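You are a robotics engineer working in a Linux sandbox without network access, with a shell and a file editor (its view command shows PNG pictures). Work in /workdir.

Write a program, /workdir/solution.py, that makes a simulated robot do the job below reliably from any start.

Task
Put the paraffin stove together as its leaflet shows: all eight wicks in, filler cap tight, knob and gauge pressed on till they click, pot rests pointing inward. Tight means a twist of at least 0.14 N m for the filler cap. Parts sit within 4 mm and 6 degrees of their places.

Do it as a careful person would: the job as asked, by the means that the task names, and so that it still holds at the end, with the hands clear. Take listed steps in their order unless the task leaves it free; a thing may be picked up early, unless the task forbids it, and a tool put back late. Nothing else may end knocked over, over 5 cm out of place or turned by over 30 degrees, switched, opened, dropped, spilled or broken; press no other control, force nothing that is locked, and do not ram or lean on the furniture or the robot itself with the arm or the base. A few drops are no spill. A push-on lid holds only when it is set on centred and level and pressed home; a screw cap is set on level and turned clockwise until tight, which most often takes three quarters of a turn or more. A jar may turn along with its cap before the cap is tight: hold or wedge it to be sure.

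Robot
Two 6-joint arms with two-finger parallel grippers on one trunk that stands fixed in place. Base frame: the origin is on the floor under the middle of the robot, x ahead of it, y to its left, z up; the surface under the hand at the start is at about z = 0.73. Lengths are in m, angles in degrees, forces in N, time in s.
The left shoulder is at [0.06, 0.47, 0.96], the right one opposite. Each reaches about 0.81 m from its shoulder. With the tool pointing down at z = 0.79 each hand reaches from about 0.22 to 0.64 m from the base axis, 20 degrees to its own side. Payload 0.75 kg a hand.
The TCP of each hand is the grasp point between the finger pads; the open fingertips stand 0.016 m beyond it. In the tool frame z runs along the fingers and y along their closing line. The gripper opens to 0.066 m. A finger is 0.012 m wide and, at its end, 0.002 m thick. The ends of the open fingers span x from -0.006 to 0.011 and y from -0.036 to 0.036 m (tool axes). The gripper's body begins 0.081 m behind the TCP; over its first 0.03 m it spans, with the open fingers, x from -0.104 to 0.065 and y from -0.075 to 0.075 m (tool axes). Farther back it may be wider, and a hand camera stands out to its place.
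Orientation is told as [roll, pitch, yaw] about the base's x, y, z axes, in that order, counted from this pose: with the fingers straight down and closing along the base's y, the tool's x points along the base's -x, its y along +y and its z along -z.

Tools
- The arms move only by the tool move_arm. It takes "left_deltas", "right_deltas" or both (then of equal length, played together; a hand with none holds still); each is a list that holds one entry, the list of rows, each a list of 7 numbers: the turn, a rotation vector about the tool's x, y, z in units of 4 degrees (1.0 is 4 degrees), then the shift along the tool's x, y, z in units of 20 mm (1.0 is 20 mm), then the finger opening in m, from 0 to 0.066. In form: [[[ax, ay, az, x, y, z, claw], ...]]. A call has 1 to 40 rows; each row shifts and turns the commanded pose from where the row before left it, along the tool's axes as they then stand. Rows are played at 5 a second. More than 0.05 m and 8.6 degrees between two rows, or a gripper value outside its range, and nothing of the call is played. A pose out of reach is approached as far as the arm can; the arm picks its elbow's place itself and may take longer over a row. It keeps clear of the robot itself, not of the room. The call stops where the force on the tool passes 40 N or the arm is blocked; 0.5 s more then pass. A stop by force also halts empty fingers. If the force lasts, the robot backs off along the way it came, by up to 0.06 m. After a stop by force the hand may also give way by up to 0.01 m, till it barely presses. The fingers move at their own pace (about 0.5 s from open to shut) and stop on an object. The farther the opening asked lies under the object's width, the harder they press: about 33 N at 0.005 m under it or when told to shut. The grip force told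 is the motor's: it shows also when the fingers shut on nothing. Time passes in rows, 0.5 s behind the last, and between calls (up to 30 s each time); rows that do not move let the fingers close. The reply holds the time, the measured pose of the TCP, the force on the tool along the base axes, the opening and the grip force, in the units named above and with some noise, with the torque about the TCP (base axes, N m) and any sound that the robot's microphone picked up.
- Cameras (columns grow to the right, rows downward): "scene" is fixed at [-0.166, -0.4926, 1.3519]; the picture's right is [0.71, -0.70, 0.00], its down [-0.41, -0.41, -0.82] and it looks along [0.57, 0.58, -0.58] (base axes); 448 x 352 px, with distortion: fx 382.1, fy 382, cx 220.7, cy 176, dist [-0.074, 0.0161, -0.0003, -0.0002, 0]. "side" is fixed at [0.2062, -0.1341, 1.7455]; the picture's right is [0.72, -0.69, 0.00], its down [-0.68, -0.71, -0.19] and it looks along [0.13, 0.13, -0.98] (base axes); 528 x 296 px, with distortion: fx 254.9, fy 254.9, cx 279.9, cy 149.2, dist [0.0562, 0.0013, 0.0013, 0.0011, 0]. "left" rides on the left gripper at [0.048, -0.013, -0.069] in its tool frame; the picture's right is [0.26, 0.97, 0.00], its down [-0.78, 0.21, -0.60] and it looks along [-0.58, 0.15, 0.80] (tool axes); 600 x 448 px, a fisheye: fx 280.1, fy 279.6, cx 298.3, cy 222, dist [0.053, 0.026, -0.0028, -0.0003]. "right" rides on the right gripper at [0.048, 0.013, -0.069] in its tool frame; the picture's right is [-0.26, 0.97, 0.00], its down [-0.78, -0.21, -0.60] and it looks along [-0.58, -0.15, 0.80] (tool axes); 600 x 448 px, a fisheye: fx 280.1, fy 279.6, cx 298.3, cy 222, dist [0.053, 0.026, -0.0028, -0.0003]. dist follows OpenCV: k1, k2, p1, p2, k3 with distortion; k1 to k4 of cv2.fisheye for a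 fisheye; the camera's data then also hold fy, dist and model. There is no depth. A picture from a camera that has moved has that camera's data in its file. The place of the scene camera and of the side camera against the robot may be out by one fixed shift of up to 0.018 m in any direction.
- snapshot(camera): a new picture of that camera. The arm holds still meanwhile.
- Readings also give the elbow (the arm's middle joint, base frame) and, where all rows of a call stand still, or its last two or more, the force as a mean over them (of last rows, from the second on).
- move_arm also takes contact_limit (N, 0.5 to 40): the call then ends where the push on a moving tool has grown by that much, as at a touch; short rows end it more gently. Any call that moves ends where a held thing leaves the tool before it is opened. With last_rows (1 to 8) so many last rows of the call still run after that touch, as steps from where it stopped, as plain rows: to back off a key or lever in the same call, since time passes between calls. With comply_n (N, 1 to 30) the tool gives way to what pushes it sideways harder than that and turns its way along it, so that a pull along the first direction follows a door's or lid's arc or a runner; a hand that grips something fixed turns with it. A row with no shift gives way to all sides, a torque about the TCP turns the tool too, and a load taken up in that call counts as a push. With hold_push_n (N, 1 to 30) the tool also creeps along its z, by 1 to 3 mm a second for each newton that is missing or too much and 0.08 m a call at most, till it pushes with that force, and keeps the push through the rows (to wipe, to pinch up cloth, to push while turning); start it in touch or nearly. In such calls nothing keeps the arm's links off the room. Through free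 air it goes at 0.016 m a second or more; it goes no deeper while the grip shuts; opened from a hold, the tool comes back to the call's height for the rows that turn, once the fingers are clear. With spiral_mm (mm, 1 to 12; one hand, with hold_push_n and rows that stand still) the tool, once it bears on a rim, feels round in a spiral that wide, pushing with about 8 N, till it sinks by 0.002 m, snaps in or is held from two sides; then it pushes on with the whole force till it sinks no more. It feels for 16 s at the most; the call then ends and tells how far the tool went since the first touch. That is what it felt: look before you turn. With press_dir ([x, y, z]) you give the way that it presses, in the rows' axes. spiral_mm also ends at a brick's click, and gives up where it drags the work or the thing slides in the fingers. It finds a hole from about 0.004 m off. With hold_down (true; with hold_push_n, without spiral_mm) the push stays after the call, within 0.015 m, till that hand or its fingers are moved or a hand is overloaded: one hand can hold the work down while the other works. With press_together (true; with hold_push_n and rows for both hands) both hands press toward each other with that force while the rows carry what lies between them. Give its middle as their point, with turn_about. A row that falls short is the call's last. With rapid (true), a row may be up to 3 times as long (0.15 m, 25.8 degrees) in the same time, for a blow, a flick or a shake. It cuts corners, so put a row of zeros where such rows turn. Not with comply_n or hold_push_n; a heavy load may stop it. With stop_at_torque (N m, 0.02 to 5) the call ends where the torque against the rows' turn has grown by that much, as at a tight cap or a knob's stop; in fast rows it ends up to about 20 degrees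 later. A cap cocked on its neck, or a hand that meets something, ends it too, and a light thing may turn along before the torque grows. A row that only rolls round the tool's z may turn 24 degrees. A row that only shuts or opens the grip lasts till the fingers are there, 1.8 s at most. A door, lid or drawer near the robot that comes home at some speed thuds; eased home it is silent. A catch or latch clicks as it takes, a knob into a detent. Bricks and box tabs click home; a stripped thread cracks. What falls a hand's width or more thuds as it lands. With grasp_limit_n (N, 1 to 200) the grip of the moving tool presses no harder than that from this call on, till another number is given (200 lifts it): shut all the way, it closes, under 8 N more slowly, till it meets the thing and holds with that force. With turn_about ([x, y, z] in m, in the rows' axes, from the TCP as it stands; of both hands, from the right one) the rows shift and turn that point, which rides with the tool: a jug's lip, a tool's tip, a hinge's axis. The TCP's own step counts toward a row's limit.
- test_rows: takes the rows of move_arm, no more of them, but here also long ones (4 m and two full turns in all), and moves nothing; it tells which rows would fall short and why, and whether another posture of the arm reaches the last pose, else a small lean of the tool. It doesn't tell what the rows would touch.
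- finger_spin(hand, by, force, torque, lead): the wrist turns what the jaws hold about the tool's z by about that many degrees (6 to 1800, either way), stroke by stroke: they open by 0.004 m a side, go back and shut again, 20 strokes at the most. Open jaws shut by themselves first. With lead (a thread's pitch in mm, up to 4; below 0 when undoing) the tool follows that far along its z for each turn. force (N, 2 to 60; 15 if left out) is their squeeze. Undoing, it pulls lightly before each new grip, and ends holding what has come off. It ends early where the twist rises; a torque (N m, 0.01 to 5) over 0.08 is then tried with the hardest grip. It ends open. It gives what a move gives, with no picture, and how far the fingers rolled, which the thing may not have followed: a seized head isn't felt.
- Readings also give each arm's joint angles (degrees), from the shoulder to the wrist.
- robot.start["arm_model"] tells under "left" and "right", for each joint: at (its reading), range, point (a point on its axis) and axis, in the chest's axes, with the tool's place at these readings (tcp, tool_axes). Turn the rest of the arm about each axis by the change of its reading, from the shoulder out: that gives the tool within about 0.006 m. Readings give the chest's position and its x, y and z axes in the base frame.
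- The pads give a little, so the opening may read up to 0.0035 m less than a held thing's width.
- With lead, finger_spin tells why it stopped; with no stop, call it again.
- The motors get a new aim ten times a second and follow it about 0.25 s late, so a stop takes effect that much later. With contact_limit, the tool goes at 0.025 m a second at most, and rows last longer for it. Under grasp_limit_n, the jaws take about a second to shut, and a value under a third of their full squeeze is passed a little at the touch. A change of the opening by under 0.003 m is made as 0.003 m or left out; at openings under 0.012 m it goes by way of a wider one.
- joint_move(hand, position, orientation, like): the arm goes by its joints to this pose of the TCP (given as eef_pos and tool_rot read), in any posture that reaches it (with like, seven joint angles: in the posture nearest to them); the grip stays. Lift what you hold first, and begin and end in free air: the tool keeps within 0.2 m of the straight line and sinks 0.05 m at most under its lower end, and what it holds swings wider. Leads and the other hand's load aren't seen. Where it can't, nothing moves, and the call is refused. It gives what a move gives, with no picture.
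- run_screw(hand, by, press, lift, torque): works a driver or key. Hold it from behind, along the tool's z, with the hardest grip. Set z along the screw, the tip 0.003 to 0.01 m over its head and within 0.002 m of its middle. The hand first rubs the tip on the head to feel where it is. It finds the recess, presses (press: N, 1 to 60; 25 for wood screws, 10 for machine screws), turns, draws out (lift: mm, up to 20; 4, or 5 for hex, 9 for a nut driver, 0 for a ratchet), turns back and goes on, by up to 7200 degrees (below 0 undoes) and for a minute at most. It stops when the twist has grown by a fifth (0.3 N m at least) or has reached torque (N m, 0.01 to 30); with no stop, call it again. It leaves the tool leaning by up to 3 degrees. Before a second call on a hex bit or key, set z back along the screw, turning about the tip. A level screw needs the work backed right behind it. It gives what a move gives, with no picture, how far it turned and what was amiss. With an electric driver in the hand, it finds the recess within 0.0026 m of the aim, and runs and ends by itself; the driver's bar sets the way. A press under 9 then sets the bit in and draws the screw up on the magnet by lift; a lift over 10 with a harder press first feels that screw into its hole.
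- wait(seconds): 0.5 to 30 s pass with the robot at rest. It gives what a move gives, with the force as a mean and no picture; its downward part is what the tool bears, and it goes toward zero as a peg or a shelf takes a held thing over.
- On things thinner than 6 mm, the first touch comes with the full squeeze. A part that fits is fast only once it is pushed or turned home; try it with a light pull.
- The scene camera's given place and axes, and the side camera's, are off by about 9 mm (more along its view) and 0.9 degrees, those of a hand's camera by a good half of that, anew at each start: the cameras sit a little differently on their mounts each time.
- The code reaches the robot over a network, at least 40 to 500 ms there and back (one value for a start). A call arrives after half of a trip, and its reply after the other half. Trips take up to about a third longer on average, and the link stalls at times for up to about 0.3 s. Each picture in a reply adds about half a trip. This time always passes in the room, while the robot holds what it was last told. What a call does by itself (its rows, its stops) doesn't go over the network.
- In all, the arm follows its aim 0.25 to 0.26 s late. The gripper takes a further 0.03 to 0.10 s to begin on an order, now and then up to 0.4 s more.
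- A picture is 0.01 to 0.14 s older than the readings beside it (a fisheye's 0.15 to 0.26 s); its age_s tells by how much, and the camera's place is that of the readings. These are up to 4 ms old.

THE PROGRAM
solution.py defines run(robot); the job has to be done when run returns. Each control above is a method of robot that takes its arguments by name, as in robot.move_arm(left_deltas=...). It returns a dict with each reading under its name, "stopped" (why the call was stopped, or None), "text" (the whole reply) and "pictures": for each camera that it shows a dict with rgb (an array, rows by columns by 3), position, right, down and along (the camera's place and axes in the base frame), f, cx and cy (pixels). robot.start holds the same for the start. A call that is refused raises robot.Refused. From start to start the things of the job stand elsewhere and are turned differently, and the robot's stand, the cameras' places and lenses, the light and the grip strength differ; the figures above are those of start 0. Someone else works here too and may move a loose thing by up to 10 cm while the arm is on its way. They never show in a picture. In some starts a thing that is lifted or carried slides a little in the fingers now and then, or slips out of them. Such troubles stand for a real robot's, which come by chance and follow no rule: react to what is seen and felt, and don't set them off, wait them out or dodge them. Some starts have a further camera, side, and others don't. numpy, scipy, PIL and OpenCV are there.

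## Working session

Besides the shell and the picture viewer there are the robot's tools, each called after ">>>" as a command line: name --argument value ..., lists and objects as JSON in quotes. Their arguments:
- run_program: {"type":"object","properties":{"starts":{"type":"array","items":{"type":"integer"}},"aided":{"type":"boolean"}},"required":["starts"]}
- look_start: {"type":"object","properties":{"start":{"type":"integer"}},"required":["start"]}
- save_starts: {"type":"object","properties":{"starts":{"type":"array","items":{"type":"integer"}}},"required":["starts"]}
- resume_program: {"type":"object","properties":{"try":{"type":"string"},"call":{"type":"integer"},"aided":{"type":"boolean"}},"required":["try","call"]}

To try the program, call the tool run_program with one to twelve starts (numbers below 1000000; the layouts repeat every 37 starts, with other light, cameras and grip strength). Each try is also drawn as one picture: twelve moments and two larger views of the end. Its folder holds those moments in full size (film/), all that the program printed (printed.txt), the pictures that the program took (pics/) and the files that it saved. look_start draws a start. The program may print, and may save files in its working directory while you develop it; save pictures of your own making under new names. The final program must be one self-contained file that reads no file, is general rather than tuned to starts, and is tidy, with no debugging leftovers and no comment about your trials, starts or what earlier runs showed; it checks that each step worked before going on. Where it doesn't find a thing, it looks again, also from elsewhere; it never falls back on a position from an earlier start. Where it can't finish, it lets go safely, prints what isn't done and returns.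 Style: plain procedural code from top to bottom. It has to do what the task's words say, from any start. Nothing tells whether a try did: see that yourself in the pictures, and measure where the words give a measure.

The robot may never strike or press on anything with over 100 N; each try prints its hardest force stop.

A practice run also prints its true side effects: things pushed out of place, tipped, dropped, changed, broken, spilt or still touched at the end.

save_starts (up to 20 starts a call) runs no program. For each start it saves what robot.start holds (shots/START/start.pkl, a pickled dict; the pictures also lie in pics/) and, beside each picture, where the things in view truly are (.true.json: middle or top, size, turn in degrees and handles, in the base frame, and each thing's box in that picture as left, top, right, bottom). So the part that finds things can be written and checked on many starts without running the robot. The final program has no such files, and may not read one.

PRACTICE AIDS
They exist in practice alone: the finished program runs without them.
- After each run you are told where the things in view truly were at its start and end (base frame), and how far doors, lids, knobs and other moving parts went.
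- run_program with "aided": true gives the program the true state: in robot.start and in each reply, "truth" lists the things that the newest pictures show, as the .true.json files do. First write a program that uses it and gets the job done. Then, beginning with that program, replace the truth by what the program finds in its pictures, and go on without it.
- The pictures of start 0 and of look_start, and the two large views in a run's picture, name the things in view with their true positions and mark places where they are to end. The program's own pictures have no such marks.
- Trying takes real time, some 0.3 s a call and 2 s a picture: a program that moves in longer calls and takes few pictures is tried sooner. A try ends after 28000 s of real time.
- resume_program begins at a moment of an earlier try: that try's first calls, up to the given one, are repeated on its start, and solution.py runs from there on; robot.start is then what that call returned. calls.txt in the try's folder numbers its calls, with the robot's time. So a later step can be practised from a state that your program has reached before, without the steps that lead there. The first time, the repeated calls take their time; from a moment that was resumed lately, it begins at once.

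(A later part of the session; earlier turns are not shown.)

```bash
cd /workdir; cat src/10_base.py src/20_camera.py src/30_calib.py
```

```text
"""Puts the paraffin stove together with two arms, guided by the hand cameras."""
from types import SimpleNamespace as Record

import cv2
import numpy as np
from scipy import ndimage
from scipy.linalg import block_diag
from scipy.optimize import least_squares, nnls
from scipy.sparse.csgraph import dijkstra
from scipy.spatial.transform import Rotation

# Lengths are in m and angles in degrees. A pose is a 4 x 4 matrix.
TABLE = 0.73
HANDS = ("left", "right")
OTHER = {"left": "right", "right": "left"}
SIDE = {"left": -1, "right": 1}
SHOULDER = {"left": np.array([0.06, 0.47, 0.96]), "right": np.array([0.06, -0.47, 0.96])}
DOWN = np.diag([-1.0, 1.0, -1.0])
FLANGE = np.array([[0.0, 0, 1], [0, 1, 0], [-1, 0, 0]])
JOINT_LOW = np.array([-170, -95, 14, -165, 12, -168])
JOINT_HIGH = np.array([170, 68, 170, 165, 121, 168])
STIFFNESS = np.array([4.5, 4.5, 7.0, 1.3, 2.6, 0.25])  # N m for each degree
OPEN = 0.066

arms = {}
world = Record(parts=[], racks={}, holes=[], seats=[], tank=None, back=1.0, clicks=0, wanted=None)


class Trouble(Exception):
    """A step did not work out; its caller may try again."""


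# ---------------------------------------------------------------- geometry

def turn(axis, angle):
    c, s = np.cos(np.radians(angle)), np.sin(np.radians(angle))
    if axis == "x":
        return np.array([[1, 0, 0], [0, c, -s], [0, s, c]])
    if axis == "y":
        return np.array([[c, 0, s], [0, 1, 0], [-s, 0, c]])
    return np.array([[c, -s, 0], [s, c, 0], [0, 0, 1]])


def pose(rotation=np.eye(3), place=(0, 0, 0)):
    result = np.eye(4)
    result[:3, :3], result[:3, 3] = rotation, place
    return result


def inverse(frame):
    return pose(frame[:3, :3].T, -frame[:3, :3].T @ frame[:3, 3])


def apply(frame, points):
    return np.asarray(points) @ frame[:3, :3].T + frame[:3, 3]


def shifted(frame, x=0.0, y=0.0, z=0.0):
    return pose(place=(x, y, z)) @ frame


def from_vector(vector):
    """The pose for a rotation vector in degrees followed by a shift."""
    return pose(Rotation.from_rotvec(vector[:3], degrees=True).as_matrix(), vector[3:])


def pivoted(frame, axes, point):
    """A pose turned, in its own frame, about one of its points."""
    return frame @ pose(axes, point - axes @ np.asarray(point, float))


def to_vector(frame):
    return np.r_[Rotation.from_matrix(frame[:3, :3]).as_rotvec(degrees=True), frame[:3, 3]]


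def length(vector):
    return np.linalg.norm(vector, axis=-1)


def unit(vector):
    return vector / (length(vector)[..., None] + 1e-12)


def heading(vector):
    return np.degrees(np.arctan2(vector[1], vector[0]))


def wrap(angle, period=360):
    return (angle + period / 2) % period - period / 2


def leaning(bearing, lean, roll=0.0):
    """Tool axes with the fingers tipped from straight down toward a bearing."""
    return turn("z", bearing) @ turn("y", -lean) @ DOWN @ turn("z", roll)


# ---------------------------------------------------------------- the arms

def linkage(hand, joints):
    """The tool's pose, and a point and the axis of each joint."""
    side, shoulder = SIDE[hand], SHOULDER[hand]
    upper = turn("z", side * joints[0]) @ turn("y", joints[1])
    elbow = shoulder + upper @ [0.06, 0, 0.3]
    lower = upper @ turn("y", joints[2] - 90)
    wrist = elbow + 0.3 * lower[:, 0]
    bent = lower @ turn("x", side * joints[3]) @ turn("y", joints[4])
    tool = pose(bent @ turn("x", side * joints[5]) @ FLANGE, wrist + 0.2 * bent[:, 0])
    axes = [[0, 0, side], upper[:, 1], upper[:, 1], side * lower[:, 0], bent[:, 1], side * bent[:, 0]]
    return tool, np.array([shoulder, shoulder, elbow, wrist, wrist, wrist]), np.array(axes)


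def solve_joints(hand, tool):
    """The elbow-up joint angles for a tool pose, or None where the arm is too short."""
    side = SIDE[hand]
    wrist = tool[:3, 3] - 0.2 * tool[:3, 2] - SHOULDER[hand]
    upper, lower, span = np.hypot(0.06, 0.3), 0.3, length(wrist)
    if not 0.05 < span < upper + lower:
        return None
    rise = np.arcsin(wrist[2] / span)
    up = np.degrees(rise + np.arccos((upper ** 2 + span ** 2 - lower ** 2) / (2 * upper * span)))
    fore = np.degrees(rise - np.arccos((lower ** 2 + span ** 2 - upper ** 2) / (2 * lower * span)))
    lift = 90 - up - np.degrees(np.arctan(0.2))
    rest = (turn("z", heading(wrist)) @ turn("y", -fore)).T @ tool[:3, :3] @ FLANGE.T
    swing, bend, roll = np.degrees([np.arctan2(rest[1, 0], -rest[2, 0]), np.arccos(np.clip(rest[0, 0], -1, 1)),
                                    np.arctan2(rest[0, 1], rest[0, 2])])
    return np.array([side * heading(wrist), lift, 90 - lift - fore, side * swing, bend, side * roll])


def true_tool(hand, joints):
    """Where the tool really is at these readings of the joints."""
    arm = arms[hand]
    return shifted(linkage(hand, joints + arm.offset)[0], *arm.shift)


def tool_now(hand):
    return true_tool(hand, arms[hand].joints)


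def joints_for(hand, tool):
    """The readings at which the tool really is at this pose, or None where it is out of reach."""
    arm = arms[hand]
    joints = solve_joints(hand, shifted(tool, *-arm.shift))
    if joints is None:
        return None
    joints = joints - arm.offset
    return joints if np.all((JOINT_LOW < joints) & (joints < JOINT_HIGH)) else None


def take_readings(reply):
    world.clicks += "heard: snap" in reply.get("text", "")
    for hand, arm in arms.items():
        axes = Rotation.from_euler("xyz", reply[hand + "_tool_rot"], degrees=True).as_matrix() @ DOWN
        arm.joints = solve_joints(hand, pose(axes, reply[hand + "_eef_pos"]))
        arm.width = reply[hand + "_grip_width"]
        arm.force = np.array(reply[hand + "_wrist_force"])


def set_up_arms(robot):
    world.robot = robot
    for hand in HANDS:
        side = SIDE[hand]
        axes = np.array([[-0.256 * side, 0.9667, 0], [-0.776, -0.2056 * side, -0.5963], [-0.5764, -0.1526 * side, 0.8027]])
        mount = pose(Rotation.from_matrix(axes.T).as_matrix(), [0.048, 0.013 * side, -0.069])
        arms[hand] = Record(offset=np.zeros(6), shift=np.zeros(3), mount=mount, grey=np.full(3, 150.0), grip=OPEN, load=None,
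                            lag=np.array([[-0.13, -2.55, -0.35, -0.2, -0.1, -0.3], [0.1, -0.5, 0.0, 0.15, 0.05, -0.2]]))
    take_readings(robot.start)
    for hand in HANDS:
        anchor(hand)


def anchor(hand):
    """Makes the commanded pose known exactly, by an absolute move to where the tool is."""
    arm = arms[hand]
    arm.aim, tool = arm.joints, linkage(hand, arm.joints)[0]
    angles = Rotation.from_matrix(tool[:3, :3] @ DOWN).as_euler("xyz", degrees=True)
    try:
        take_readings(world.robot.joint_move(hand=hand, position=tool[:3, 3].tolist(), orientation=angles.tolist(),
                                             like=np.insert(arm.joints, 2, 0).tolist()))
    except world.robot.Refused as refusal:
        LOG("   anchor refused", refusal)  #dev
        pass
    LOG("   anchor", arm.joints - arm.aim)  #dev


def send(hand, aims, grip=None, **options):
    """Plays a list of commanded joint angles, one row each, and returns the last reply."""
    arm = arms[hand]
    arm.grip = arm.grip if grip is None else float(np.clip(grip, 0, OPEN))
    frames = [linkage(hand, joints)[0] for joints in [arm.aim, *aims]]
    rows = [(to_vector(inverse(a) @ b) / [4, 4, 4, 0.02, 0.02, 0.02]).tolist() + [arm.grip]
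            for a, b in zip(frames, frames[1:])]
    arm.aim = aims[-1]
    for first in range(0, len(rows), 40):
        reply = world.robot.move_arm(**{hand + "_deltas": [rows[first:first + 40]]}, **options)
        take_readings(reply)
        if reply["stopped"]:
            anchor(hand)
            break
    return reply


def in_rows(hand, start, corners, step=0.035, angle=7.0):
    """Cuts a path of joint angles into steps that fit into a row."""
    aims = []
    for end in corners:
        frames = [linkage(hand, start + (end - start) * share)[0] for share in np.linspace(0, 1, 6)]
        moves = np.array([to_vector(inverse(a) @ b) for a, b in zip(frames, frames[1:])])
        count = int(np.ceil(5 * max(length(moves[:, :3]).max() / angle, length(moves[:, 3:]).max() / step, 0.1)))
        aims += [start + (end - start) * k / count for k in range(1, count + 1)]
        start = end
    return aims


def joint_lags(hand, joints):
    """How far each joint stays behind its command when it turns backward and forward."""
    reach = length(linkage(hand, joints)[1][3, :2] - SHOULDER[hand][:2])
    return arms[hand].lag + np.outer([-5.0, -2.5], [0, reach - 0.48, 0, 0, 0, 0])


def follow(hand, corners, step=0.035, grip=None, free=True, **options):
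    """Moves through these joint angles, leading each joint by its friction; free moves refine that lead."""
    arm = arms[hand]
    path = in_rows(hand, arm.joints, corners, step)
    aims, way = [], np.zeros(6)
    for before, joints in zip([arm.joints] + path, path):
        change = joints - before
        way = np.where(np.abs(change) * len(path) > [0.02, 0.06, 0.05, 0.1, 0.1, 0.3], np.sign(change), way)
        back, forth = joint_lags(hand, joints)
        aims.append(joints + (forth + back) / 2 + way * (forth - back) / 2)
    aims += [aims[-1] + [0, 0, 0, 0, 0, 1.6]] * free + [aims[-1]] * 3
    reply = send(hand, in_rows(hand, arm.aim, aims, min(2 * step, 0.048), 8.4), grip, **options)
    if free and reply["stopped"]:
        raise Trouble("the %s arm was stopped: %s" % (hand, reply["stopped"]))
    if free:
        arm.lag += np.clip(0.45 * (path[-1] - arm.joints), -0.3, 0.3) * [way < 0, way > 0]
    return reply


def creep(hand, change):
    """Turns the joints a little further, so gently that they do not overshoot."""
    return send(hand, [arms[hand].aim + change * share for share in (0.25, 0.6, 0.9, 1, 1)])


def set_grip(hand, opening, **options):
    return send(hand, [arms[hand].aim] * 3, opening, **options)


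# ---------------------------------------------------------------- pictures

# Colours as lightness, log(red / green) and log(green / blue), against the burner plate's grey.
TINTS = {"brass": ((-0.1, 0.22, 0.85), (2.0, 0.2, 0.38)), "green": ((-0.3, -0.45, 0.2), (1.0, 0.26, 0.25)),
         "red": ((-0.15, 0.85, 0.08), (1.0, 0.4, 0.3)), "white": ((0.45, 0.03, 0.06), (0.4, 0.1, 0.12)),
         "black": ((-0.6, 0.02, -0.03), (0.5, 0.13, 0.16)), "soot": ((-0.75, 0.09, 0.05), (0.4, 0.16, 0.2)),
         "steel": ((-0.28, 0.08, 0.08), (0.5, 0.16, 0.24)), "orange": ((0.2, 0.45, 0.35), (0.7, 0.28, 0.3))}
# Which way the colour changes on crossing an edge into the thing; "any" takes every change.
STEPS = {"any": (0, 0, 0), "dark": (-1, 0, 0), "light": (1, 0, 0), "brass": (0, 0.4, 0.9), "red": (0, 1, 0),
         "white": (0.7, -0.5, -0.5)}

# A finger's corners in mm: across, out from its pad, and along the tool.
FINGER = np.array([[-2.3, 0, 16], [8.5, 0, 16], [8.5, 2.2, 16], [-2.3, 2.2, 16], [16.7, 4, -25], [16.7, 20, -25],
                   [-16, 4, -25], [-16, 20, -25], [-26, 7, -54], [-26, 24, -54], [19, 6, -40], [19, 25, -40]])
KNUCKLE = np.array([[x, out, z] for out in (6, 30) for x, z in ((19, -37), (28, -48), (29, -58), (19, -64), (-18, -62))])
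FINGER_LINES = [((-1.56, 0, 14), (-24.25, 6.33, -48), (-1, 0, 0), 24, 7),
                ((8.88, 2.65, 14), (16.66, 19.82, -25), (0, 1, 0.4), 20, -99),
                ((0, -0.18, 15.42), (7, -0.22, 15.38), (0, 0, 1), 4, 15),
                ((5, 6.27, -56.28), (14, 6.25, -56.28), (0, 0, 1), 6, 38),
                ((7.8, 4.76, -30), (10.07, 5.96, -42), (-1, 0, 0), 6, 38)]


def on_finger(points, width, side):
    return (np.asarray(points) / 1000 + [0, width / 2, 0]) * [1, side, 1]


def project(view, points):
    """Pixels of points given in the camera's frame."""
    radius = length(points[..., :2]) + 1e-12
    angle = np.arctan2(radius, points[..., 2])
    scale = angle * (1 + sum(float(k) * (angle * angle) ** n for n, k in enumerate(view.dist, 1))) / radius
    return view.centre + view.focal * points[..., :2] * scale[..., None]


def pixels_of(view, points):
    return project(view, apply(inverse(view.camera), points))


def sample(image, pixels):
    """The image's values at pixels of any array shape; zero outside of it."""
    flat = pixels.reshape(-1, 2).astype(np.float32)
    rows = np.resize(flat, (len(flat) // 1000 + 1, 1000, 2))
    values = cv2.remap(image, rows[..., 0], rows[..., 1], cv2.INTER_LINEAR)
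    return values.reshape(-1, *image.shape[2:])[:len(flat)].reshape(pixels.shape[:-1] + image.shape[2:])


def filled(view, corners):
    """Which pixels a convex body with these corners covers."""
    between = corners[:, None, None] + np.linspace(0, 0.5, 5)[:, None] * (corners[None, :, None] - corners[:, None, None])
    pixels = pixels_of(view, between.reshape(-1, 3))
    mask = np.zeros(view.rgb.shape[:2], np.uint8)
    return cv2.fillConvexPoly(mask, cv2.convexHull(pixels.round().astype(np.int32)), 1)


def under_fingers(view, tool, width):
    """Which pixels the fingers of a hand cover."""
    return np.any([filled(view, apply(tool, on_finger(corners, width, side))) for side in (-1, 1) for corners in (FINGER, KNUCKLE)], axis=0)


def refresh(view):
    """Brings a view up to date with the calibration: its place, its colours and what the fingers leave free."""
    arm = arms[view.hand]
    view.tool = true_tool(view.hand, view.joints)
    view.camera = view.tool @ arm.mount
    rgb = view.rgb.astype(np.float32) / arm.grey.astype(np.float32)
    channels = np.float32([[1 / 3, 1, 0], [1 / 3, -1, 1], [1 / 3, 0, -1]])
    view.shades, view.colour = rgb @ channels, np.log(rgb + 0.07) @ channels
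    rows, columns = np.indices(view.rgb.shape[:2])
    hidden = np.hypot(columns - view.centre[0], rows - view.centre[1]) > 326
    hidden[[0, -1]] = hidden[:, [0, -1]] = True
    hidden |= under_fingers(view, view.tool, view.width)
    view.free = 1 - cv2.dilate(hidden.astype(np.float32), np.ones((5, 5)))
    return view


def as_view(hand, picture):
    arm = arms[hand]
    return refresh(Record(hand=hand, rgb=picture["rgb"], joints=arm.joints, width=arm.width, dist=picture["dist"],
                          focal=np.array([picture["f"], picture["fy"]]), centre=np.array([picture["cx"], picture["cy"]])))


def snap(hand):
    return as_view(hand, world.robot.snapshot(camera=hand)["pictures"][hand])


def likeness(colour, tint):
    """From 0 to 1, how much each pixel looks like a tint, given by its name or by its middle and spread."""
    middle, spread = TINTS[tint] if isinstance(tint, str) else tint
    return 1 / (1 + (((colour - np.float32(middle)) / np.float32(spread)) ** 2).sum(axis=-1) ** 2)


# ---------------------------------------------------------------- fitting outlines to pictures
# An outline has a row for each point on an edge: place, direction along, direction outward, colour step.

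def arc(middle, radius, step, count, first=0.0, last=360.0, outward=1):
    angles = np.radians(first + (last - first) * (np.arange(count) + 0.5) / count)
    out = np.stack([np.cos(angles), np.sin(angles), 0 * angles], axis=1)
< truncated lines 345-350 >
...uter((np.arange(count) + 0.5) / count, end - start)
    return np.hstack([places, np.tile([*unit(end - start), *outward, *STEPS[step]], (count, 1))])


def edge_strengths(view, to_camera, outline, reach):
    """For each point: its pixel, its normal, and how strong an edge there is at offsets along that normal."""
    pixels, along, out = (project(view, apply(to_camera, outline[:, :3] + 1e-4 * step))
                          for step in (0, outline[:, 3:6], outline[:, 6:9]))
    along = unit(along - pixels)
    normals = along[:, ::-1] * [1, -1]
    normals *= np.sign(((out - pixels) * normals).sum(axis=1))[:, None]
    offsets = np.arange(-reach - 2, reach + 2.01, 0.25)
    spots = pixels[:, None] + offsets[:, None] * normals[:, None]
    profile = sum(sample(view.shades, spots + k * along[:, None]) for k in (-1, 0, 1)) / 3
    slope = -4 * ndimage.gaussian_filter1d(profile, 2.5, axis=1, order=1)
    steps = outline[:, None, 9:]
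    strength = np.where(steps.any(axis=2), (slope * steps).sum(axis=2), length(slope))
    seen = ndimage.minimum_filter1d(sample(view.free, spots), 9, axis=1) > 0.5
    return pixels, normals, offsets[8:-8], (strength * seen)[:, 8:-8], seen[:, len(offsets) // 2]


def edge_misses(view, to_camera, outline, reach, near):
    """How far each visible point lies from the strongest edge by it, and how that changes with its pose.

    The unit is a pixel, or for points nearer than near what a pixel would cover there.
    """
    pixels, normals, offsets, strength, seen = edge_strengths(view, to_camera, outline, reach)
    best = np.clip((strength * (1 - 0.4 * (offsets / reach) ** 2)).argmax(axis=1), 1, len(offsets) - 2)
    before, peak, after = (strength[np.arange(len(best)), best + k] for k in (-1, 0, 1))
    found = (peak > 0.018) & (peak > 0.97 * np.maximum(before, after))
    misses = offsets[best] + np.clip(0.125 * (before - after) / np.minimum(before - 2 * peak + after, -1e-9), -0.3, 0.3)
    nudges = np.diag([0.01] * 3 + [1e-5] * 3)
    slopes = [((project(view, apply(to_camera @ from_vector(nudge), outline[:, :3])) - pixels) * normals).sum(axis=1)
              / nudge.sum() for nudge in nudges]
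    scale = np.maximum(near / length(apply(to_camera, outline[:, :3])), 1)
    return (misses / scale)[found], (slopes / scale).T[found], np.count_nonzero(seen | found)


def fit_outline(views, outline_from, guess, spread, reaches=(6, 5, 4, 3, 2, 1.5), start=None, pivot=(0, 0, 0), rough=False):
    """The pose near the guess at which a thing's outline lies on the edges in these views.

    spread gives the doubt about the guess: three turns about the pivot and three shifts, along the thing's own axes.
    A rough outline may be a little too large or too small, and is trusted less where the camera is near.
    Returns the pose, the share of the visible points that lie on an edge, their number and what they tell.
    """
    lever = np.eye(6)
    lever[3:, :3] = np.radians(np.cross(np.eye(3), pivot)).T
    frame, prior = guess if start is None else start, block_diag(lever.T @ np.diag(1 / np.square(spread)) @ lever, 3 if rough else 1e6)
    for reach in reaches:
        found = []
        for view in views:
            to_camera = inverse(view.camera) @ frame
            found.append(edge_misses(view, to_camera, outline_from(inverse(to_camera)[:3, 3], view), reach, 0.17 * rough))
        misses, slopes = (np.concatenate([each[k] for each in found]) for k in (0, 1))
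        slopes, gone, change = np.c_[slopes, np.ones(len(slopes))], np.r_[to_vector(inverse(guess) @ frame), 0], np.zeros(7)
        for width in (1.0, 0.5, 0.3, 0.2, 0.2, 0.2):
            weights = 4 / (1 + ((misses - slopes @ change) / (width * reach)) ** 2)
            told = slopes.T @ (slopes * weights[:, None])
            change = np.linalg.solve(told + prior, slopes.T @ (weights * misses) - prior @ gone)
        frame = frame @ from_vector(change[:6])
    count = np.count_nonzero(np.abs(misses - slopes @ change) < 0.7)
    return Record(pose=frame, share=count / max(sum(each[2] for each in found), 1), count=count, told=told[:6, :6])


def best_of(views, outline_from, frames):
    """Of several poses, the one whose outline lies on the strongest edges."""
    totals = np.zeros(len(frames))
    for view in views:
        outline = outline_from(apply(inverse(frames[len(frames) // 2]), view.camera[:3, 3]), view)
        to_cameras = inverse(view.camera) @ np.array(frames)
        pixels, out = (project(view, np.einsum("fij,pj->fpi", to_cameras[:, :3, :3], outline[:, :3] + 1e-4 * step)
                               + to_cameras[:, None, :3, 3]) for step in (0, outline[:, 6:9]))
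        soft, across = cv2.GaussianBlur(view.shades, (0, 0), 1.2), 2.5 * unit(out - pixels)
        change = sample(soft, pixels - across) - sample(soft, pixels + across)
        steps = outline[:, 9:]
        strength = np.where(steps.any(axis=1), (change * steps).sum(axis=2), length(change))
        totals += (np.clip(strength, 0, 0.4) * sample(view.free, pixels)).sum(axis=1)
    return frames[totals.argmax()]


def grid(*axes):
    return np.stack(np.meshgrid(*axes, indexing="ij"), axis=-1).reshape(-1, len(axes))


# ---------------------------------------------------------------- searching level planes

CELL = 0.002


def axes_round(middle, half):
    return [np.arange(m - h, m + h, CELL) for m, h in zip(middle[:2], np.broadcast_to(half, 2))]


def from_above(view, image, xs, ys, height):
    """An image of a view laid out on a level plane, and how well the view sees each spot: best from straight above."""
    spots = apply(inverse(view.camera), grid(xs, ys, [height]).reshape(len(xs), len(ys), 3)).astype(np.float32)
    pixels = project(view, spots)
    steep = np.float32(view.camera[2, 3] - height) / length(spots)
    return sample(image, pixels), sample(view.free, pixels) * ((steep > 0.53) & (spots[..., 2] > 0)) * steep ** 4


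def stamp(spots, radius):
    """A filter kernel that takes the mean over discs round these spots."""
    size = int(np.ceil((np.abs(spots[:, :2]).max() + radius) / CELL))
    cells = grid(*[np.arange(-size, size + 1) * CELL] * 2)
    inside = np.clip((radius - length(cells[:, None] - spots[:, :2]).min(axis=1)) / CELL + 0.5, 0, 1)
    return (inside / inside.sum()).reshape(2 * size + 1, -1).astype(np.float32)


def filtered(image, kernel):
    return cv2.filter2D(image.astype(np.float32), -1, kernel.astype(np.float32), borderType=cv2.BORDER_CONSTANT)


def peaks(match, xs, ys, count=1):
    """The highest peaks of a map, each with its place on the table."""
    rows, columns = np.nonzero(match == ndimage.maximum_filter(match, 7))
    return [(match[rows[k], columns[k]], np.array([xs[rows[k]], ys[columns[k]], TABLE]))
            for k in np.argsort(-match[rows, columns])[:count]]


def ring_match(views, xs, ys, radius, height):
    """How well the edges in these views agree on a level circle round each spot of a plane."""
    edges, seen = 0, 0.2
    for view in views:
        shades, free = from_above(view, view.shades, xs, ys, height)
        slope = np.gradient(shades, axis=0) + 1j * np.gradient(shades, axis=1)
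        doubled = (slope ** 2).sum(axis=2)
        edges, seen = edges + free * doubled / (np.abs(doubled) + 0.004), seen + free
    steps = np.arange(-round(radius / CELL) - 1, round(radius / CELL) + 2) * CELL
    spots = steps[:, None] + 1j * steps
    ring = np.clip(1 - np.abs(np.abs(spots) - radius) / CELL, 0, 1)
    ring = ring * np.exp(2j * np.angle(spots)) / ring.sum()
    return filtered(edges.real / seen, ring.real) + filtered(edges.imag / seen, ring.imag)


def mean_likeness(views, tint, xs, ys, height):
    """How much each spot of a plane looks like a tint in all the views that see it."""
    maps, seen = np.array([from_above(view, likeness(view.colour, tint), xs, ys, height) for view in views]).swapaxes(0, 1)
    return ((np.sqrt(np.maximum(maps, 0)) * seen).sum(axis=0) / (seen.sum(axis=0) + 0.1)) ** 2

# ---------------------------------------------------------------- the tank
# Its frame has the origin on the table under its middle.

TUBES = [0.034 * turn("z", 22.5 + 45 * k)[:, 0] + [0, 0, 0.1] for k in range(8)]
SOCKETS = [0.084 * turn("z", 90 * k)[:, 0] + [0, 0, 0.095] for k in range(4)]
NECK = np.array([0.068, -0.068, 0.070])
KNOB_SPINDLE = np.array([-0.068, -0.068, 0.068])
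GAUGE_SPINDLE = np.array([0.068, 0.068, 0.068])
DECK, PLATE, RIM = 0.056, 0.0923, 0.099


def at_height(point, height):
    return np.array([point[0], point[1], height])


def behind(points, eye, radius, bottom, top, bore=0.0):
    """Which points an upright cylinder or tube round the origin hides from the eye."""
    rays = eye - points
    first, last = (np.clip((level - points[:, 2]) / np.maximum(rays[:, 2], 1e-6), 0, 1) for level in (bottom, top))
    nearest = np.clip(-(points * rays)[:, :2].sum(axis=1) / (length(rays[:, :2]) ** 2 + 1e-12), first, last)
    radii = [length((points + share[:, None] * rays)[:, :2]) for share in (nearest, first, last)]
    return (last > first) & (radii[0] < radius) & (np.maximum(*radii[1:]) >= bore)


def tank_outline(eye, view):
    """The edges of the tank that show from a place in its frame."""
    facing = heading(eye)
    hidden = np.degrees(np.arccos(min(1, 0.066 / length(eye[:2])))) + 6
    edges = [arc([0, 0, 0.0981], 0.0643, "any", 60, facing + hidden, facing + 360 - hidden),
             arc([0, 0, 0.0993], 0.0193, "light", 12, facing + 110, facing + 250), arc(at_height(NECK, 0.0696), 0.0093, "dark", 20),
             arc(at_height(KNOB_SPINDLE, 0.0556), 0.017, "red", 24), arc(at_height(GAUGE_SPINDLE, 0.0556), 0.017, "light", 24)]
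    edges += [arc(at_height(tube, 0.0982), 0.0043, "dark", 12) for tube in TUBES]
    for socket in SOCKETS:
        for k in range(4):
            out, along = turn("z", 90 * k).T[:2]
            edges.append(line(socket + 0.0057 * out - 0.004 * along, socket + 0.0057 * out + 0.004 * along, out, "dark", 4))
    outline = np.concatenate(edges)
    return outline[~behind(outline[:, :3], eye, 0.063, 0.088, RIM) | (outline[:, 2] > 0.09)]


def spot_tubes(view, middle, half):
    """How well the ring of brass tubes shows in a view within half of a place, and its rough pose."""
    xs, ys = axes_round(middle, half + 0.045)
    brass, seen = from_above(view, likeness(view.colour, "brass"), xs, ys, TABLE + 0.097)
    brass, found = brass * (seen > 0), []
    for yaw in range(0, 45, 5):
        ring = np.array(TUBES) @ turn("z", yaw).T
        match = filtered(brass, stamp(ring, 0.007)) - filtered(brass, stamp(ring @ turn("z", 22.5), 0.004))
        score, place = peaks(match, xs, ys)[0]
        found.append((score, pose(turn("z", yaw), place)))
    return max(found, key=lambda each: each[0])


def redness(view, tank):
    disc = arc(at_height(KNOB_SPINDLE, DECK), 0.012, "red", 24)[:, :3]
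    return sample(likeness(view.colour, "red"), pixels_of(view, apply(tank, disc))).mean()


def sight_tank(views, middle, half):
    """Notes in each view that shows the bare tank how it stands against the camera; returns these views."""
    spotted = [(view, frame) for view in views for score, frame in [spot_tubes(view, middle, half)] if score > 0.25]
    if not spotted:
        return []

    def turned(frame, yaw):
        return frame @ pose(turn("z", 45 * round((yaw - heading(frame[:, 0])) / 45)))

    yaw = max(range(0, 360, 15), key=lambda yaw: sum(redness(view, turned(frame, yaw)) for view, frame in spotted))
    return [view for view, frame in spotted if measure_tank(view, turned(frame, yaw), [5, 5, 5, 0.01, 0.01, 0.015])]


def measure_tank(view, guess, spread):
    fit = fit_outline([view], tank_outline, guess, spread)
    view.sight = Record(pose=inverse(view.camera) @ fit.pose, told=fit.told)
    view.fit = fit  #dev
    return fit.share > 0.6 and fit.count > 100


# ---------------------------------------------------------------- calibration

def finger_outline(eye, view):
    edges = []
    for side in (-1, 1):
        for start, end, outward, count, least in FINGER_LINES:
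            if 1000 * (view.width / 2 - side * eye[1]) > least:
                edges.append(line(*on_finger([start, end], view.width, side), np.multiply(outward, [1, side, 1]), "dark", count))
    return np.concatenate(edges)


def fit_fingers(hand, views):
    """Finds how the camera sits on the hand from the outline of the fingers; tells whether that worked."""
    arm = arms[hand]
    for view in views:
        view.camera, view.free = arm.mount, np.ones_like(view.free)
    steps = np.arange(-0.018, 0.0181, 0.002)
    start = best_of(views, finger_outline, [pose(place=shift) for shift in grid(steps, steps, steps)])
    fit = fit_outline(views, finger_outline, np.eye(4), [0.8] * 3 + [0.007] * 3, (10, 8, 6, 4, 3, 2, 1.5), start)
    if fit.share > 0.6:
        arm.mount = inverse(fit.pose) @ arm.mount
        arm.fingers = Record(pose=inverse(arm.mount), told=fit.told)
    return fit.share > 0.6


def whitened(sight, predicted, floor):
    """The miss between a measured pose and a predicted one, in units of what the measurement can tell."""
    doubt = 4 * np.linalg.inv(sight.told) + np.diag(np.square(floor))
    return np.linalg.solve(np.linalg.cholesky(doubt), to_vector(inverse(sight.pose) @ predicted))


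def adjust_arms(views):
    """Finds each arm's joint offsets, its place and its camera's mount from sights of the tank. Returns their misses."""
    mounts = {hand: inverse(arm.fingers.pose) for hand, arm in arms.items()}
    spread = [1, 0.5, 0.5, 2.5, 3, 4, 0.006, 0.006, 0.006]

    def misses(values):
        world.tank = pose(turn("z", values[0]), [*values[1:3], TABLE])
        rest = []
        for (hand, arm), part in zip(arms.items(), values[3:].reshape(2, 15)):
            arm.offset, arm.shift, arm.mount = part[:6], part[6:9], from_vector(part[9:]) @ mounts[hand]
            rest += [part[:9] / spread, whitened(arm.fingers, inverse(arm.mount), [0.15] * 3 + [0.0002] * 3)]
        sights = [whitened(view.sight, inverse(true_tool(view.hand, view.joints) @ arms[view.hand].mount) @ world.tank,
                           [0.08] * 3 + [0.00015] * 3) for view in views]
        return np.concatenate(sights + rest)

    first = views[-1].camera @ views[-1].sight.pose
    values = np.r_[heading(first[:, 0]), first[:2, 3], np.zeros(30)]
    scale = np.r_[1, 0.005, 0.005, np.tile(np.r_[spread, [0.3] * 3, [0.001] * 3], 2)]
    for loss in ("soft_l1", "cauchy"):
        values = least_squares(misses, values, x_scale=scale, loss=loss, f_scale=2, max_nfev=25).x
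    return length(misses(values)[:6 * len(views)].reshape(-1, 6))


def plate_grey(views):
    """The colour of the tank's grey plate to a camera."""
    ring = apply(world.tank, arc([0, 0, PLATE], 0.049, "any", 60)[:, :3])
    return np.median([colour for view in views for pixels in [pixels_of(view, ring)]
                      for colour in sample(view.rgb, pixels)[sample(view.free, pixels) > 0.5]], axis=0)
```

```bash
cd /workdir; cat src/40_parts.py src/45_survey.py
```

```text
# ---------------------------------------------------------------- the parts
# A part's frame has the origin under its middle; a pot rest's is under its post, with x along its bar.
# Rings are the level circles that show as edges: radius, height, colour step and which side of them shows.

SHAPES = {
    "cap": Record(radius=0.0163, height=0.017, hollow=False, tint="black", side="any",
                  rings=[(0.0163, 0.017, "any", "far"), (0.0163, 0, "any", "near")]),
    "gauge": Record(radius=0.013, height=0.022, hollow=False, tint="white", side="any",
                    rings=[(0.0086, 0.022, "dark", "all"), (0.013, 0.021, "light", "far")]),
    "knob": Record(radius=0.014, height=0.021, hollow=False, tint="red", side="red",
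                   rings=[(0.014, 0.021, "red", "far"), (0.014, 0, "red", "near")]),
    "wick": Record(radius=0.0037, height=0.062, hollow=False, tint="white", side="white",
                   rings=[(0.0036, 0.0616, "any", "far"), (0.0036, 0.0004, "any", "near")]),
    "inner sleeve": Record(radius=0.0255, height=0.074, hollow=True, tint="steel", side="any",
                           rings=[(0.023, 0.0735, "dark", "all"), (0.0254, 0.0735, "light", "far"), (0.0254, 0, "dark", "near"),
                                  (0.023, 0, "any", "far")]),
    "outer sleeve": Record(radius=0.0443, height=0.068, hollow=True, tint="soot", side="dark",
                           rings=[(0.0421, 0.0668, "dark", "all"), (0.0443, 0.0668, "any", "far"), (0.0443, 0, "dark", "near"),
                                  (0.0421, 0, "light", "far")]),
    "heat shield": Record(radius=0.0605, height=0.088, hollow=True, tint="white", side="any",
                          rings=[(0.058, 0.087, "dark", "all"), (0.0605, 0.087, "light", "far"), (0.0605, 0, "any", "near"),
                                 (0.058, 0, "any", "far")]),
    "flame spreader": Record(radius=0.029, height=0.0115, hollow=False, tint="brass", side=None,
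                             rings=[(0.029, 0.0115, "brass", "all")])}
POST = np.array([[-0.0046, -0.0046, 0], [0.0046, 0.0046, 0.148]])
BAR = np.array([[0.0046, -0.0046, 0.138], [0.05, 0.0046, 0.148]])
SPINE = np.concatenate([grid([0], [0], np.linspace(0.005, 0.143, 18)), grid(np.linspace(0.008, 0.045, 6), [0], [0.143])])
RACKS = {"wick": Record(holes=grid([-0.018, 0.018], [-0.054, -0.018, 0.018, 0.054], [0.006]), depth=0.02, rise=0.062, tilt=0),
         "pot rest": Record(holes=grid([0.0008], [-0.063, -0.021, 0.021, 0.063], [0.016]), depth=0.028, rise=0.04, tilt=3.3)}


def height_of(kind):
    return BAR[1, 2] if kind == "pot rest" else SHAPES[kind].height


def radius_of(kind):
    return BAR[1, 0] if kind == "pot rest" else SHAPES[kind].radius


def seeing(views, point, count=3):
    """The views that have a point in their free part and look at it most steeply."""
    views = [view for view in views if apply(inverse(view.camera), point)[2] > 0
             and sample(view.free, pixels_of(view, point[None]))[0] > 0.5]
    return sorted(views, key=lambda view: unit(point - view.camera[:3, 3])[2])[:count]


def colour_at(views, points):
    """The median colour of these points in the views that see them."""
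    colours = [sample(view.colour, pixels)[sample(view.free, pixels) > 0.5]
               for view in views for pixels in [pixels_of(view, points)]]
    colours = np.concatenate(colours + [np.zeros((0, 3))])
    return np.median(colours, axis=0) if len(colours) else np.full(3, 9.0)


def round_outline(kind):
    """A function that gives the edges of a round part as they show from a place in its frame."""
    shape = SHAPES[kind]

    def outline_from(eye, view):
        facing, half = heading(eye), np.degrees(np.arccos(min(1, shape.radius / length(eye[:2]))))
        spans = {"all": (0, 360), "far": (facing + half, facing + 360 - half), "near": (facing - half, facing + half)}
        edges = [arc([0, 0, height], radius, step, int((16 + 800 * radius) * np.ptp(spans[part]) / 360), *spans[part])
                 for radius, height, step, part in shape.rings]
        for out in [turn("z", facing + way * half)[:, 0] for way in (-1, 1) if shape.side and half > 20]:
            edges.append(line(shape.radius * out, shape.radius * out + [0, 0, shape.height], out, shape.side, int(250 * shape.height)))
        outline = np.concatenate(edges)
        return outline[(length(outline[:, :2]) > shape.radius - 0.001) | (outline[:, 2] > 0.001)
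                       | ~behind(outline[:, :3], eye, 1, shape.height - 0.001, shape.height, shape.radius - 0.004)]

    return outline_from


def looks_like(kind, views, frame):
    shape = SHAPES[kind]
    radius, height = (shape.radius - 0.001, shape.height - 0.012) if shape.hollow else (0.82 * shape.radius, shape.height)
    score = likeness(colour_at(views, apply(frame, arc([0, 0, height], radius, "any", 16)[:, :3])), shape.tint)
    if kind == "gauge":
        score = min(score, likeness(colour_at(views, apply(frame, [[0, 0, height]])), "orange"))
    return score


def spot_round(kind, views, middle, half):
    """The rough pose of a round part that stands on the table within half of a place, or None."""
    shape = SHAPES[kind]
    xs, ys = axes_round(middle, np.add(half, shape.radius + 0.005))
    found = []
    for match, place in peaks(ring_match(views, xs, ys, shape.radius, TABLE + shape.height), xs, ys, 6):
        colour = looks_like(kind, seeing(views, place + [0, 0, shape.height]), pose(place=place))
        if match > 0.3 and colour > (0.12 if shape.hollow and match > 0.42 else 0.3):
            found.append((match * np.sqrt(colour), pose(place=place)))
    return max(found, key=lambda each: each[0])[1] if found else None


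def spot_pattern(image, xs, ys, spots, gaps, radius, yaws):
    """How well and where a map is high at the spots of a pattern and low at its gaps."""
    found = []
    for yaw in yaws:
        axes = turn("z", yaw)
        match, place = peaks(filtered(image, stamp(spots @ axes.T, radius)) - filtered(image, stamp(gaps @ axes.T, radius)), xs, ys)[0]
        found.append((match, pose(axes, place)))
    return max(found, key=lambda each: each[0])


def spot_rack(kind, views, middle, half, yaws, holes):
    """How well and where the tops of the wicks or pot rests in these holes of their rack show."""
    xs, ys = axes_round(middle, np.add(half, 0.1))
    if kind == "wick":
        white = mean_likeness(views, "white", xs, ys, TABLE + 0.066)
        gaps = np.concatenate([holes + shift for shift in grid([-0.012, 0.012], [-0.012, 0.012], [0])])
        return spot_pattern(white, xs, ys, holes, gaps, 0.004, yaws)
    black = mean_likeness(views, "black", xs, ys, TABLE + 0.16)
    bars = np.concatenate([holes + [x, 0, 0] for x in np.arange(0.009, 0.054, 0.004)])
    gaps = np.concatenate([bars + [0, y, 0] for y in (-0.016, 0.016)] + [holes + [x, 0, 0] for x in (-0.006, 0.068)])
    return spot_pattern(black, xs, ys, bars, gaps, 0.005, yaws)


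def spot_fallen(part, views):
    """Rough poses of a pot rest that lies about, from a random search among thin dark shapes where nothing else is known."""
    xs, ys = axes_round(part.pose[:3, 3], 0.27)
    zs, chance = TABLE + np.arange(0.004, 0.11, 2 * CELL), np.random.default_rng(0)
    black = np.stack([mean_likeness(views, "black", xs, ys, z) for z in zs], axis=2)
    thin = ndimage.uniform_filter(black, (3, 3, 1)) - ndimage.uniform_filter(black, (15, 15, 1))
    thin[thin > 0.12] *= gaps(with_radius(grid(xs, ys, zs)[thin.ravel() > 0.12]), solids(part)).min(axis=1) > 0.003
    if thin.max() <= 0.12:
        return []

    def scores(frames):
        cells = (SPINE @ frames[:, :3, :3].swapaxes(1, 2) + frames[:, None, :3, 3] - [xs[0], ys[0], zs[0]]) / [CELL, CELL, 2 * CELL]
        return ndimage.map_coordinates(thin, np.moveaxis(cells, -1, 0), order=1).mean(axis=1)

    corners, others = chance.choice(grid(xs, ys, zs)[thin.ravel() > 0.12], (2, 400000))
    fitting = np.argsort(np.abs(length(corners - others) - 0.1))[:30000]
    posts = unit(corners - others)[fitting]
    bars = unit(np.cross(posts, chance.normal(size=posts.shape)))
    frames = np.tile(np.eye(4), (len(posts), 1, 1))
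    frames[:, :3] = np.stack([bars, np.cross(posts, bars), posts, corners[fitting] - 0.143 * posts], axis=2)
    frames = frames[np.argsort(-scores(frames))[:40]]
    for size in (1, 1, 0.7, 0.5, 0.3):
        nudges = np.array([pose(place=SPINE[10]) @ from_vector(vector) @ pose(place=-SPINE[10])
                           for vector in chance.normal(size=(300, 6)) * size * [3, 3, 20, 0.003, 0.003, 0.006]])
        frames = np.array([frame @ nudges[scores(frame @ nudges).argmax()] for frame in frames])
    frames = frames[np.argsort(-scores(frames))]
    return [frame for k, frame in enumerate(frames) if all(length(apply(frame - other, SPINE)).max() > 0.015 for other in frames[:k])][:5]


def spot_tank(views, middle, half, yaws):
    """How well and where the tank's green deck shows, whatever stands on it."""
    xs, ys = axes_round(middle, np.add(half, 0.1))
    border = np.concatenate([arc(corner, 0.045, "any", 7, heading(corner) - 45, heading(corner) + 45)
                             for corner in grid([-0.057, 0.057], [-0.057, 0.057], [0])]
                            + [line(*np.array([[0.102, -0.057, 0], [0.102, 0.057, 0]]) @ turn("z", yaw).T, turn("z", yaw)[:, 0], "any", 11)
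                               for yaw in range(0, 360, 90)])
    inside, outside = (border[:, :3] + way * border[:, 6:9] for way in (-0.009, 0.012))
    return spot_pattern(mean_likeness(views, "green", xs, ys, TABLE + 0.04), xs, ys, inside, outside, 0.007, yaws)


def box_outline(eye, low, high):
    """The edges of a box that show against what lies behind it, and those of its lighter top."""
    edges, bounds = [], np.array([low, high])
    for along, a, b in ((0, 1, 2), (1, 2, 0), (2, 0, 1)):
        for i, j in ((0, 0), (0, 1), (1, 0), (1, 1)):
            ends, out = bounds.copy(), np.zeros(3)
            ends[:, a], ends[:, b], out[[a, b]] = bounds[i, a], bounds[j, b], [i - 0.5, j - 0.5]
            faces, count = np.count_nonzero((eye - ends[0]) * out > 0), 4 + int(250 * (high[along] - low[along]))
            if faces == 1:
                edges.append(line(*ends, unit(out), "any", count))
            elif faces == 2 and out[2] > 0:
                edges.append(line(*ends, unit(out * [1, 1, 0]), "light", count))
    return np.concatenate(edges)


def through_box(points, eye, low, high):
    """Which points lie on a ray from the eye that passes through a box, before or behind them."""
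    shares = (np.array([low, high])[:, None] - eye) / (points - eye + 1e-12)
    return np.maximum(shares.min(axis=0).max(axis=1), 0) < shares.max(axis=0).min(axis=1)


def rest_outline(sunk):
    """A function that gives the edges of a pot rest whose post is hidden up to a height."""
    def outline_from(eye, view):
        post = POST + [[0, 0, sunk], [0, 0, 0]]
        edges = [box_outline(eye, *post), box_outline(eye, *BAR)]
        outline = np.concatenate([part[~through_box(part[:, :3] + 3e-4 * part[:, 6:9], eye, *other)]
                                  for part, other in zip(edges, (BAR, post))])
        return outline[(outline[:, 2] > sunk) | (sunk == 0)]

    return outline_from


# ---------------------------------------------------------------- looking round

SURVEY = [(0.52, 0.30, 12), (0.42, 0.30, 0), (0.29, 0.28, 0), (0.29, 0.04, 0), (0.39, 0.05, 8), (0.46, 0.08, 20)]
WORKSPACE = ([0.47, 0.0], [0.26, 0.42])


def survey_poses(hand, roll):
    return [pose(leaning(0, lean, SIDE[hand] * roll / 3), [x, -SIDE[hand] * y, 1.02]) for x, y, lean in SURVEY]


def viewing_pose(hand, point, distance, roll, swing, lean):
    """A reachable pose, well above the table, with a point in the free part of the picture; or None."""
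    bearing = heading(point - SHOULDER[hand])
    for share, farther, more in grid([1, 0.6, 0.2], [0, 0.04, 0.09, 0.14], np.arange(0, 60 - lean, 3)):
        axes = turn("z", bearing + share * swing) @ turn("y", -lean - more) @ turn("z", -share * swing) @ DOWN @ turn("z", roll)
        tool = pose(axes, point - axes @ ((distance + farther) * np.array([-0.2, 0, 0.98]) + arms[hand].mount[:3, 3]))
        joints = joints_for(hand, tool)
        if joints is not None and joints[2] > 32 and tool[2, 3] > 0.95 and tool[0, 3] < 0.56:
            return tool
    return None


def glance(hand, tool):
    """Takes a picture from a pose high above everything."""
    follow(hand, [joints_for(hand, tool)], grip=OPEN)
    return snap(hand)


def learn_camera(hand):
    """Finds a camera's place on its hand, and its rough colours, from the fingers against the wall."""
    arm = arms[hand]
    for lean in (50, 60, 40):
        views = [glance(hand, pose(leaning(0, lean), [0.42, -SIDE[hand] * 0.25, 1.08]))]
        set_grip(hand, 0.04)
        views.append(snap(hand))
        arm.grey = 0.6 * np.median(views[0].rgb[views[0].free > 0], axis=0)
        if fit_fingers(hand, [refresh(view) for view in views]):
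            return
    raise Trouble("the %s camera does not make out its fingers" % hand)


def calibrate(roll):
    """Looks over the table and round the tank with each hand, and fits the arms to what was seen. Returns the views."""
    views, sights = [], []
    follow("right", [joints_for("right", home("right"))])
    for hand in HANDS:
        learn_camera(hand)
        views += [glance(hand, tool) for tool in survey_poses(hand, roll)]
        sights += sight_tank([view for view in views if view.hand == hand], [0.52, 0.05], 0.24)
        if not sights:
            raise Trouble("the tank is not in sight")
        middle = at_height(np.median([(view.camera @ view.sight.pose)[:3, 3] for view in sights], axis=0), TABLE + 0.1)
        tools = [viewing_pose(hand, middle, 0.24, *way) for way in ((-120, 0, 6), (-50, 60, 20), (0, 0, 30), (50, -60, 20), (120, 0, 6))]
        close = [glance(hand, tool) for tool in tools if tool is not None]
        views, sights = views + close, sights + sight_tank(close, middle, 0.08)
        follow(hand, [joints_for(hand, home(hand))])
    adjust_arms(sights)
    for hand in HANDS:
        arms[hand].grey = plate_grey([refresh(view) for view in sights if view.hand == hand])
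    sights = [view for view in views if measure_tank(refresh(view), world.tank, [1, 1, 1, 0.003, 0.003, 0.003])]
    misses = adjust_arms(sights)
    LOG("calibration", misses.round(1), *[(arm.offset, arm.shift * 1000) for arm in arms.values()])  #dev
    if min(sum(view.hand == hand and miss < 5 for view, miss in zip(sights, misses)) for hand in HANDS) < 5:
        raise Trouble("the views of the tank disagree")
    return [refresh(view) for view in views]


def look_round(roll):
    """Views of the whole table and of the wanted part's place; with a roll, more of them and with the hands turned by it."""
    views, places = [], [top_of(part.kind, part.pose) for part in [world.wanted] if part]
    for hand in HANDS:
        points = [*places, *grid([0.36, 0.58] if roll else [], [-SIDE[hand] * 0.24, -SIDE[hand] * 0.06], [TABLE + 0.03])]
        for tool in survey_poses(hand, roll) + [viewing_pose(hand, point, 0.3, SIDE[hand] * roll, 0, 0) for point in points]:
            if tool is not None:
                travel(hand, tool, OPEN)
                views.append(snap(hand))
    return views


def at_rest(station, frame):
    """How a part that was set upright into a station comes to lean there."""
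    return pivoted(frame, turn("y", station.tilt), [0, 0, station.depth / 2])


def by_posts(rack, views):
    """The bars of the pot rests also fit a rack that is turned round or one hole further on; their dark posts decide."""
    posts = np.concatenate([RACKS["pot rest"].holes + [0.003, 0, height] for height in (0.05, 0.07, 0.09)])
    ways = [rack @ pose(turn("z", yaw), (x, y, 0)) for yaw, x in ((0, 0), (180, 0.062)) for y in (0, -0.042, 0.042)]
    return min(ways, key=lambda way: sum(colour_at(views, apply(way, [post]))[0] for post in posts))


def find_parts(views):
    """Notes where each part and the two racks stand."""
    loose = {kind: spot_round(kind, views, *WORKSPACE) for kind in SHAPES if kind != "wick"}
    racks = {kind: spot_rack(kind, views, *WORKSPACE, range(0, 180, 3), rack.holes) for kind, rack in RACKS.items()}
    LOG("racks", [round(float(match), 2) for match, _ in racks.values()])  #dev
    missing = [kind for kind, frame in loose.items() if frame is None] + [kind for kind, (match, _) in racks.items() if match < 0.2]
    if missing:
        raise Trouble("not in sight: " + ", ".join(missing))
    world.racks = {"wick": racks["wick"][1], "pot rest": by_posts(racks["pot rest"][1], views)}
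    world.holes = [Record(kind=kind, pose=world.racks[kind] @ pose(turn("z", spin), place), place=place, depth=rack.depth, rise=rack.rise,
                          tilt=rack.tilt, play=0.0008, on_tank=False, misses=0)
                   for kind, spins in (("wick", [0]), ("pot rest", [0, 90, 180, 270]))
                   for rack in [RACKS[kind]] for spin in spins for place in rack.holes]
    standing = ([(kind, frame, None) for kind, frame in loose.items()]
                + [(hole.kind, at_rest(hole, hole.pose), hole) for hole in world.holes[:12]])
    world.parts = [Record(kind=kind, pose=frame, hole=hole, held=False, fitted=False, fallen=False, goal=None, mishaps=[])
                   for kind, frame, hole in standing]
    skin = np.concatenate([apply(part.pose, corners_of(part.kind)) for part in world.parts])
    world.low, world.high = skin[:, :2].min(axis=0), skin[:, :2].max(axis=0)
    world.back = max(world.high[0] + 0.025, world.tank[0, 3] + 0.16)
    map_room(views)


def map_room(views):
    """Notes the places among the parts and on the bare top to their left, each with its distance from strange things."""
    xs, ys = np.arange(world.low[0], world.back - 0.05, CELL), np.arange(world.low[1], world.high[1] + 0.2, CELL)
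    bare = np.zeros((len(xs), len(ys)))
    for low, high in ((-0.15, 0), (0.06, 0.12)):
        patch = grid(xs[:100:5], world.high[1] + np.linspace(low, high, 10), [TABLE])
        colour = colour_at([view for view in views if view.hand == "left"], patch)
        bare += mean_likeness(views, (colour, (1.2, 0.2, 0.25)), xs, ys, TABLE)
    bare = (ndimage.median_filter(bare, 7) > 0.45) | (ys < world.high[1])
    room = CELL * ndimage.distance_transform_edt(np.pad(bare, [(0, 0), (0, 1)]))[:, :-1]
    world.spots = np.c_[grid(xs[::5], ys[::5]), room[::5, ::5].ravel()]
```

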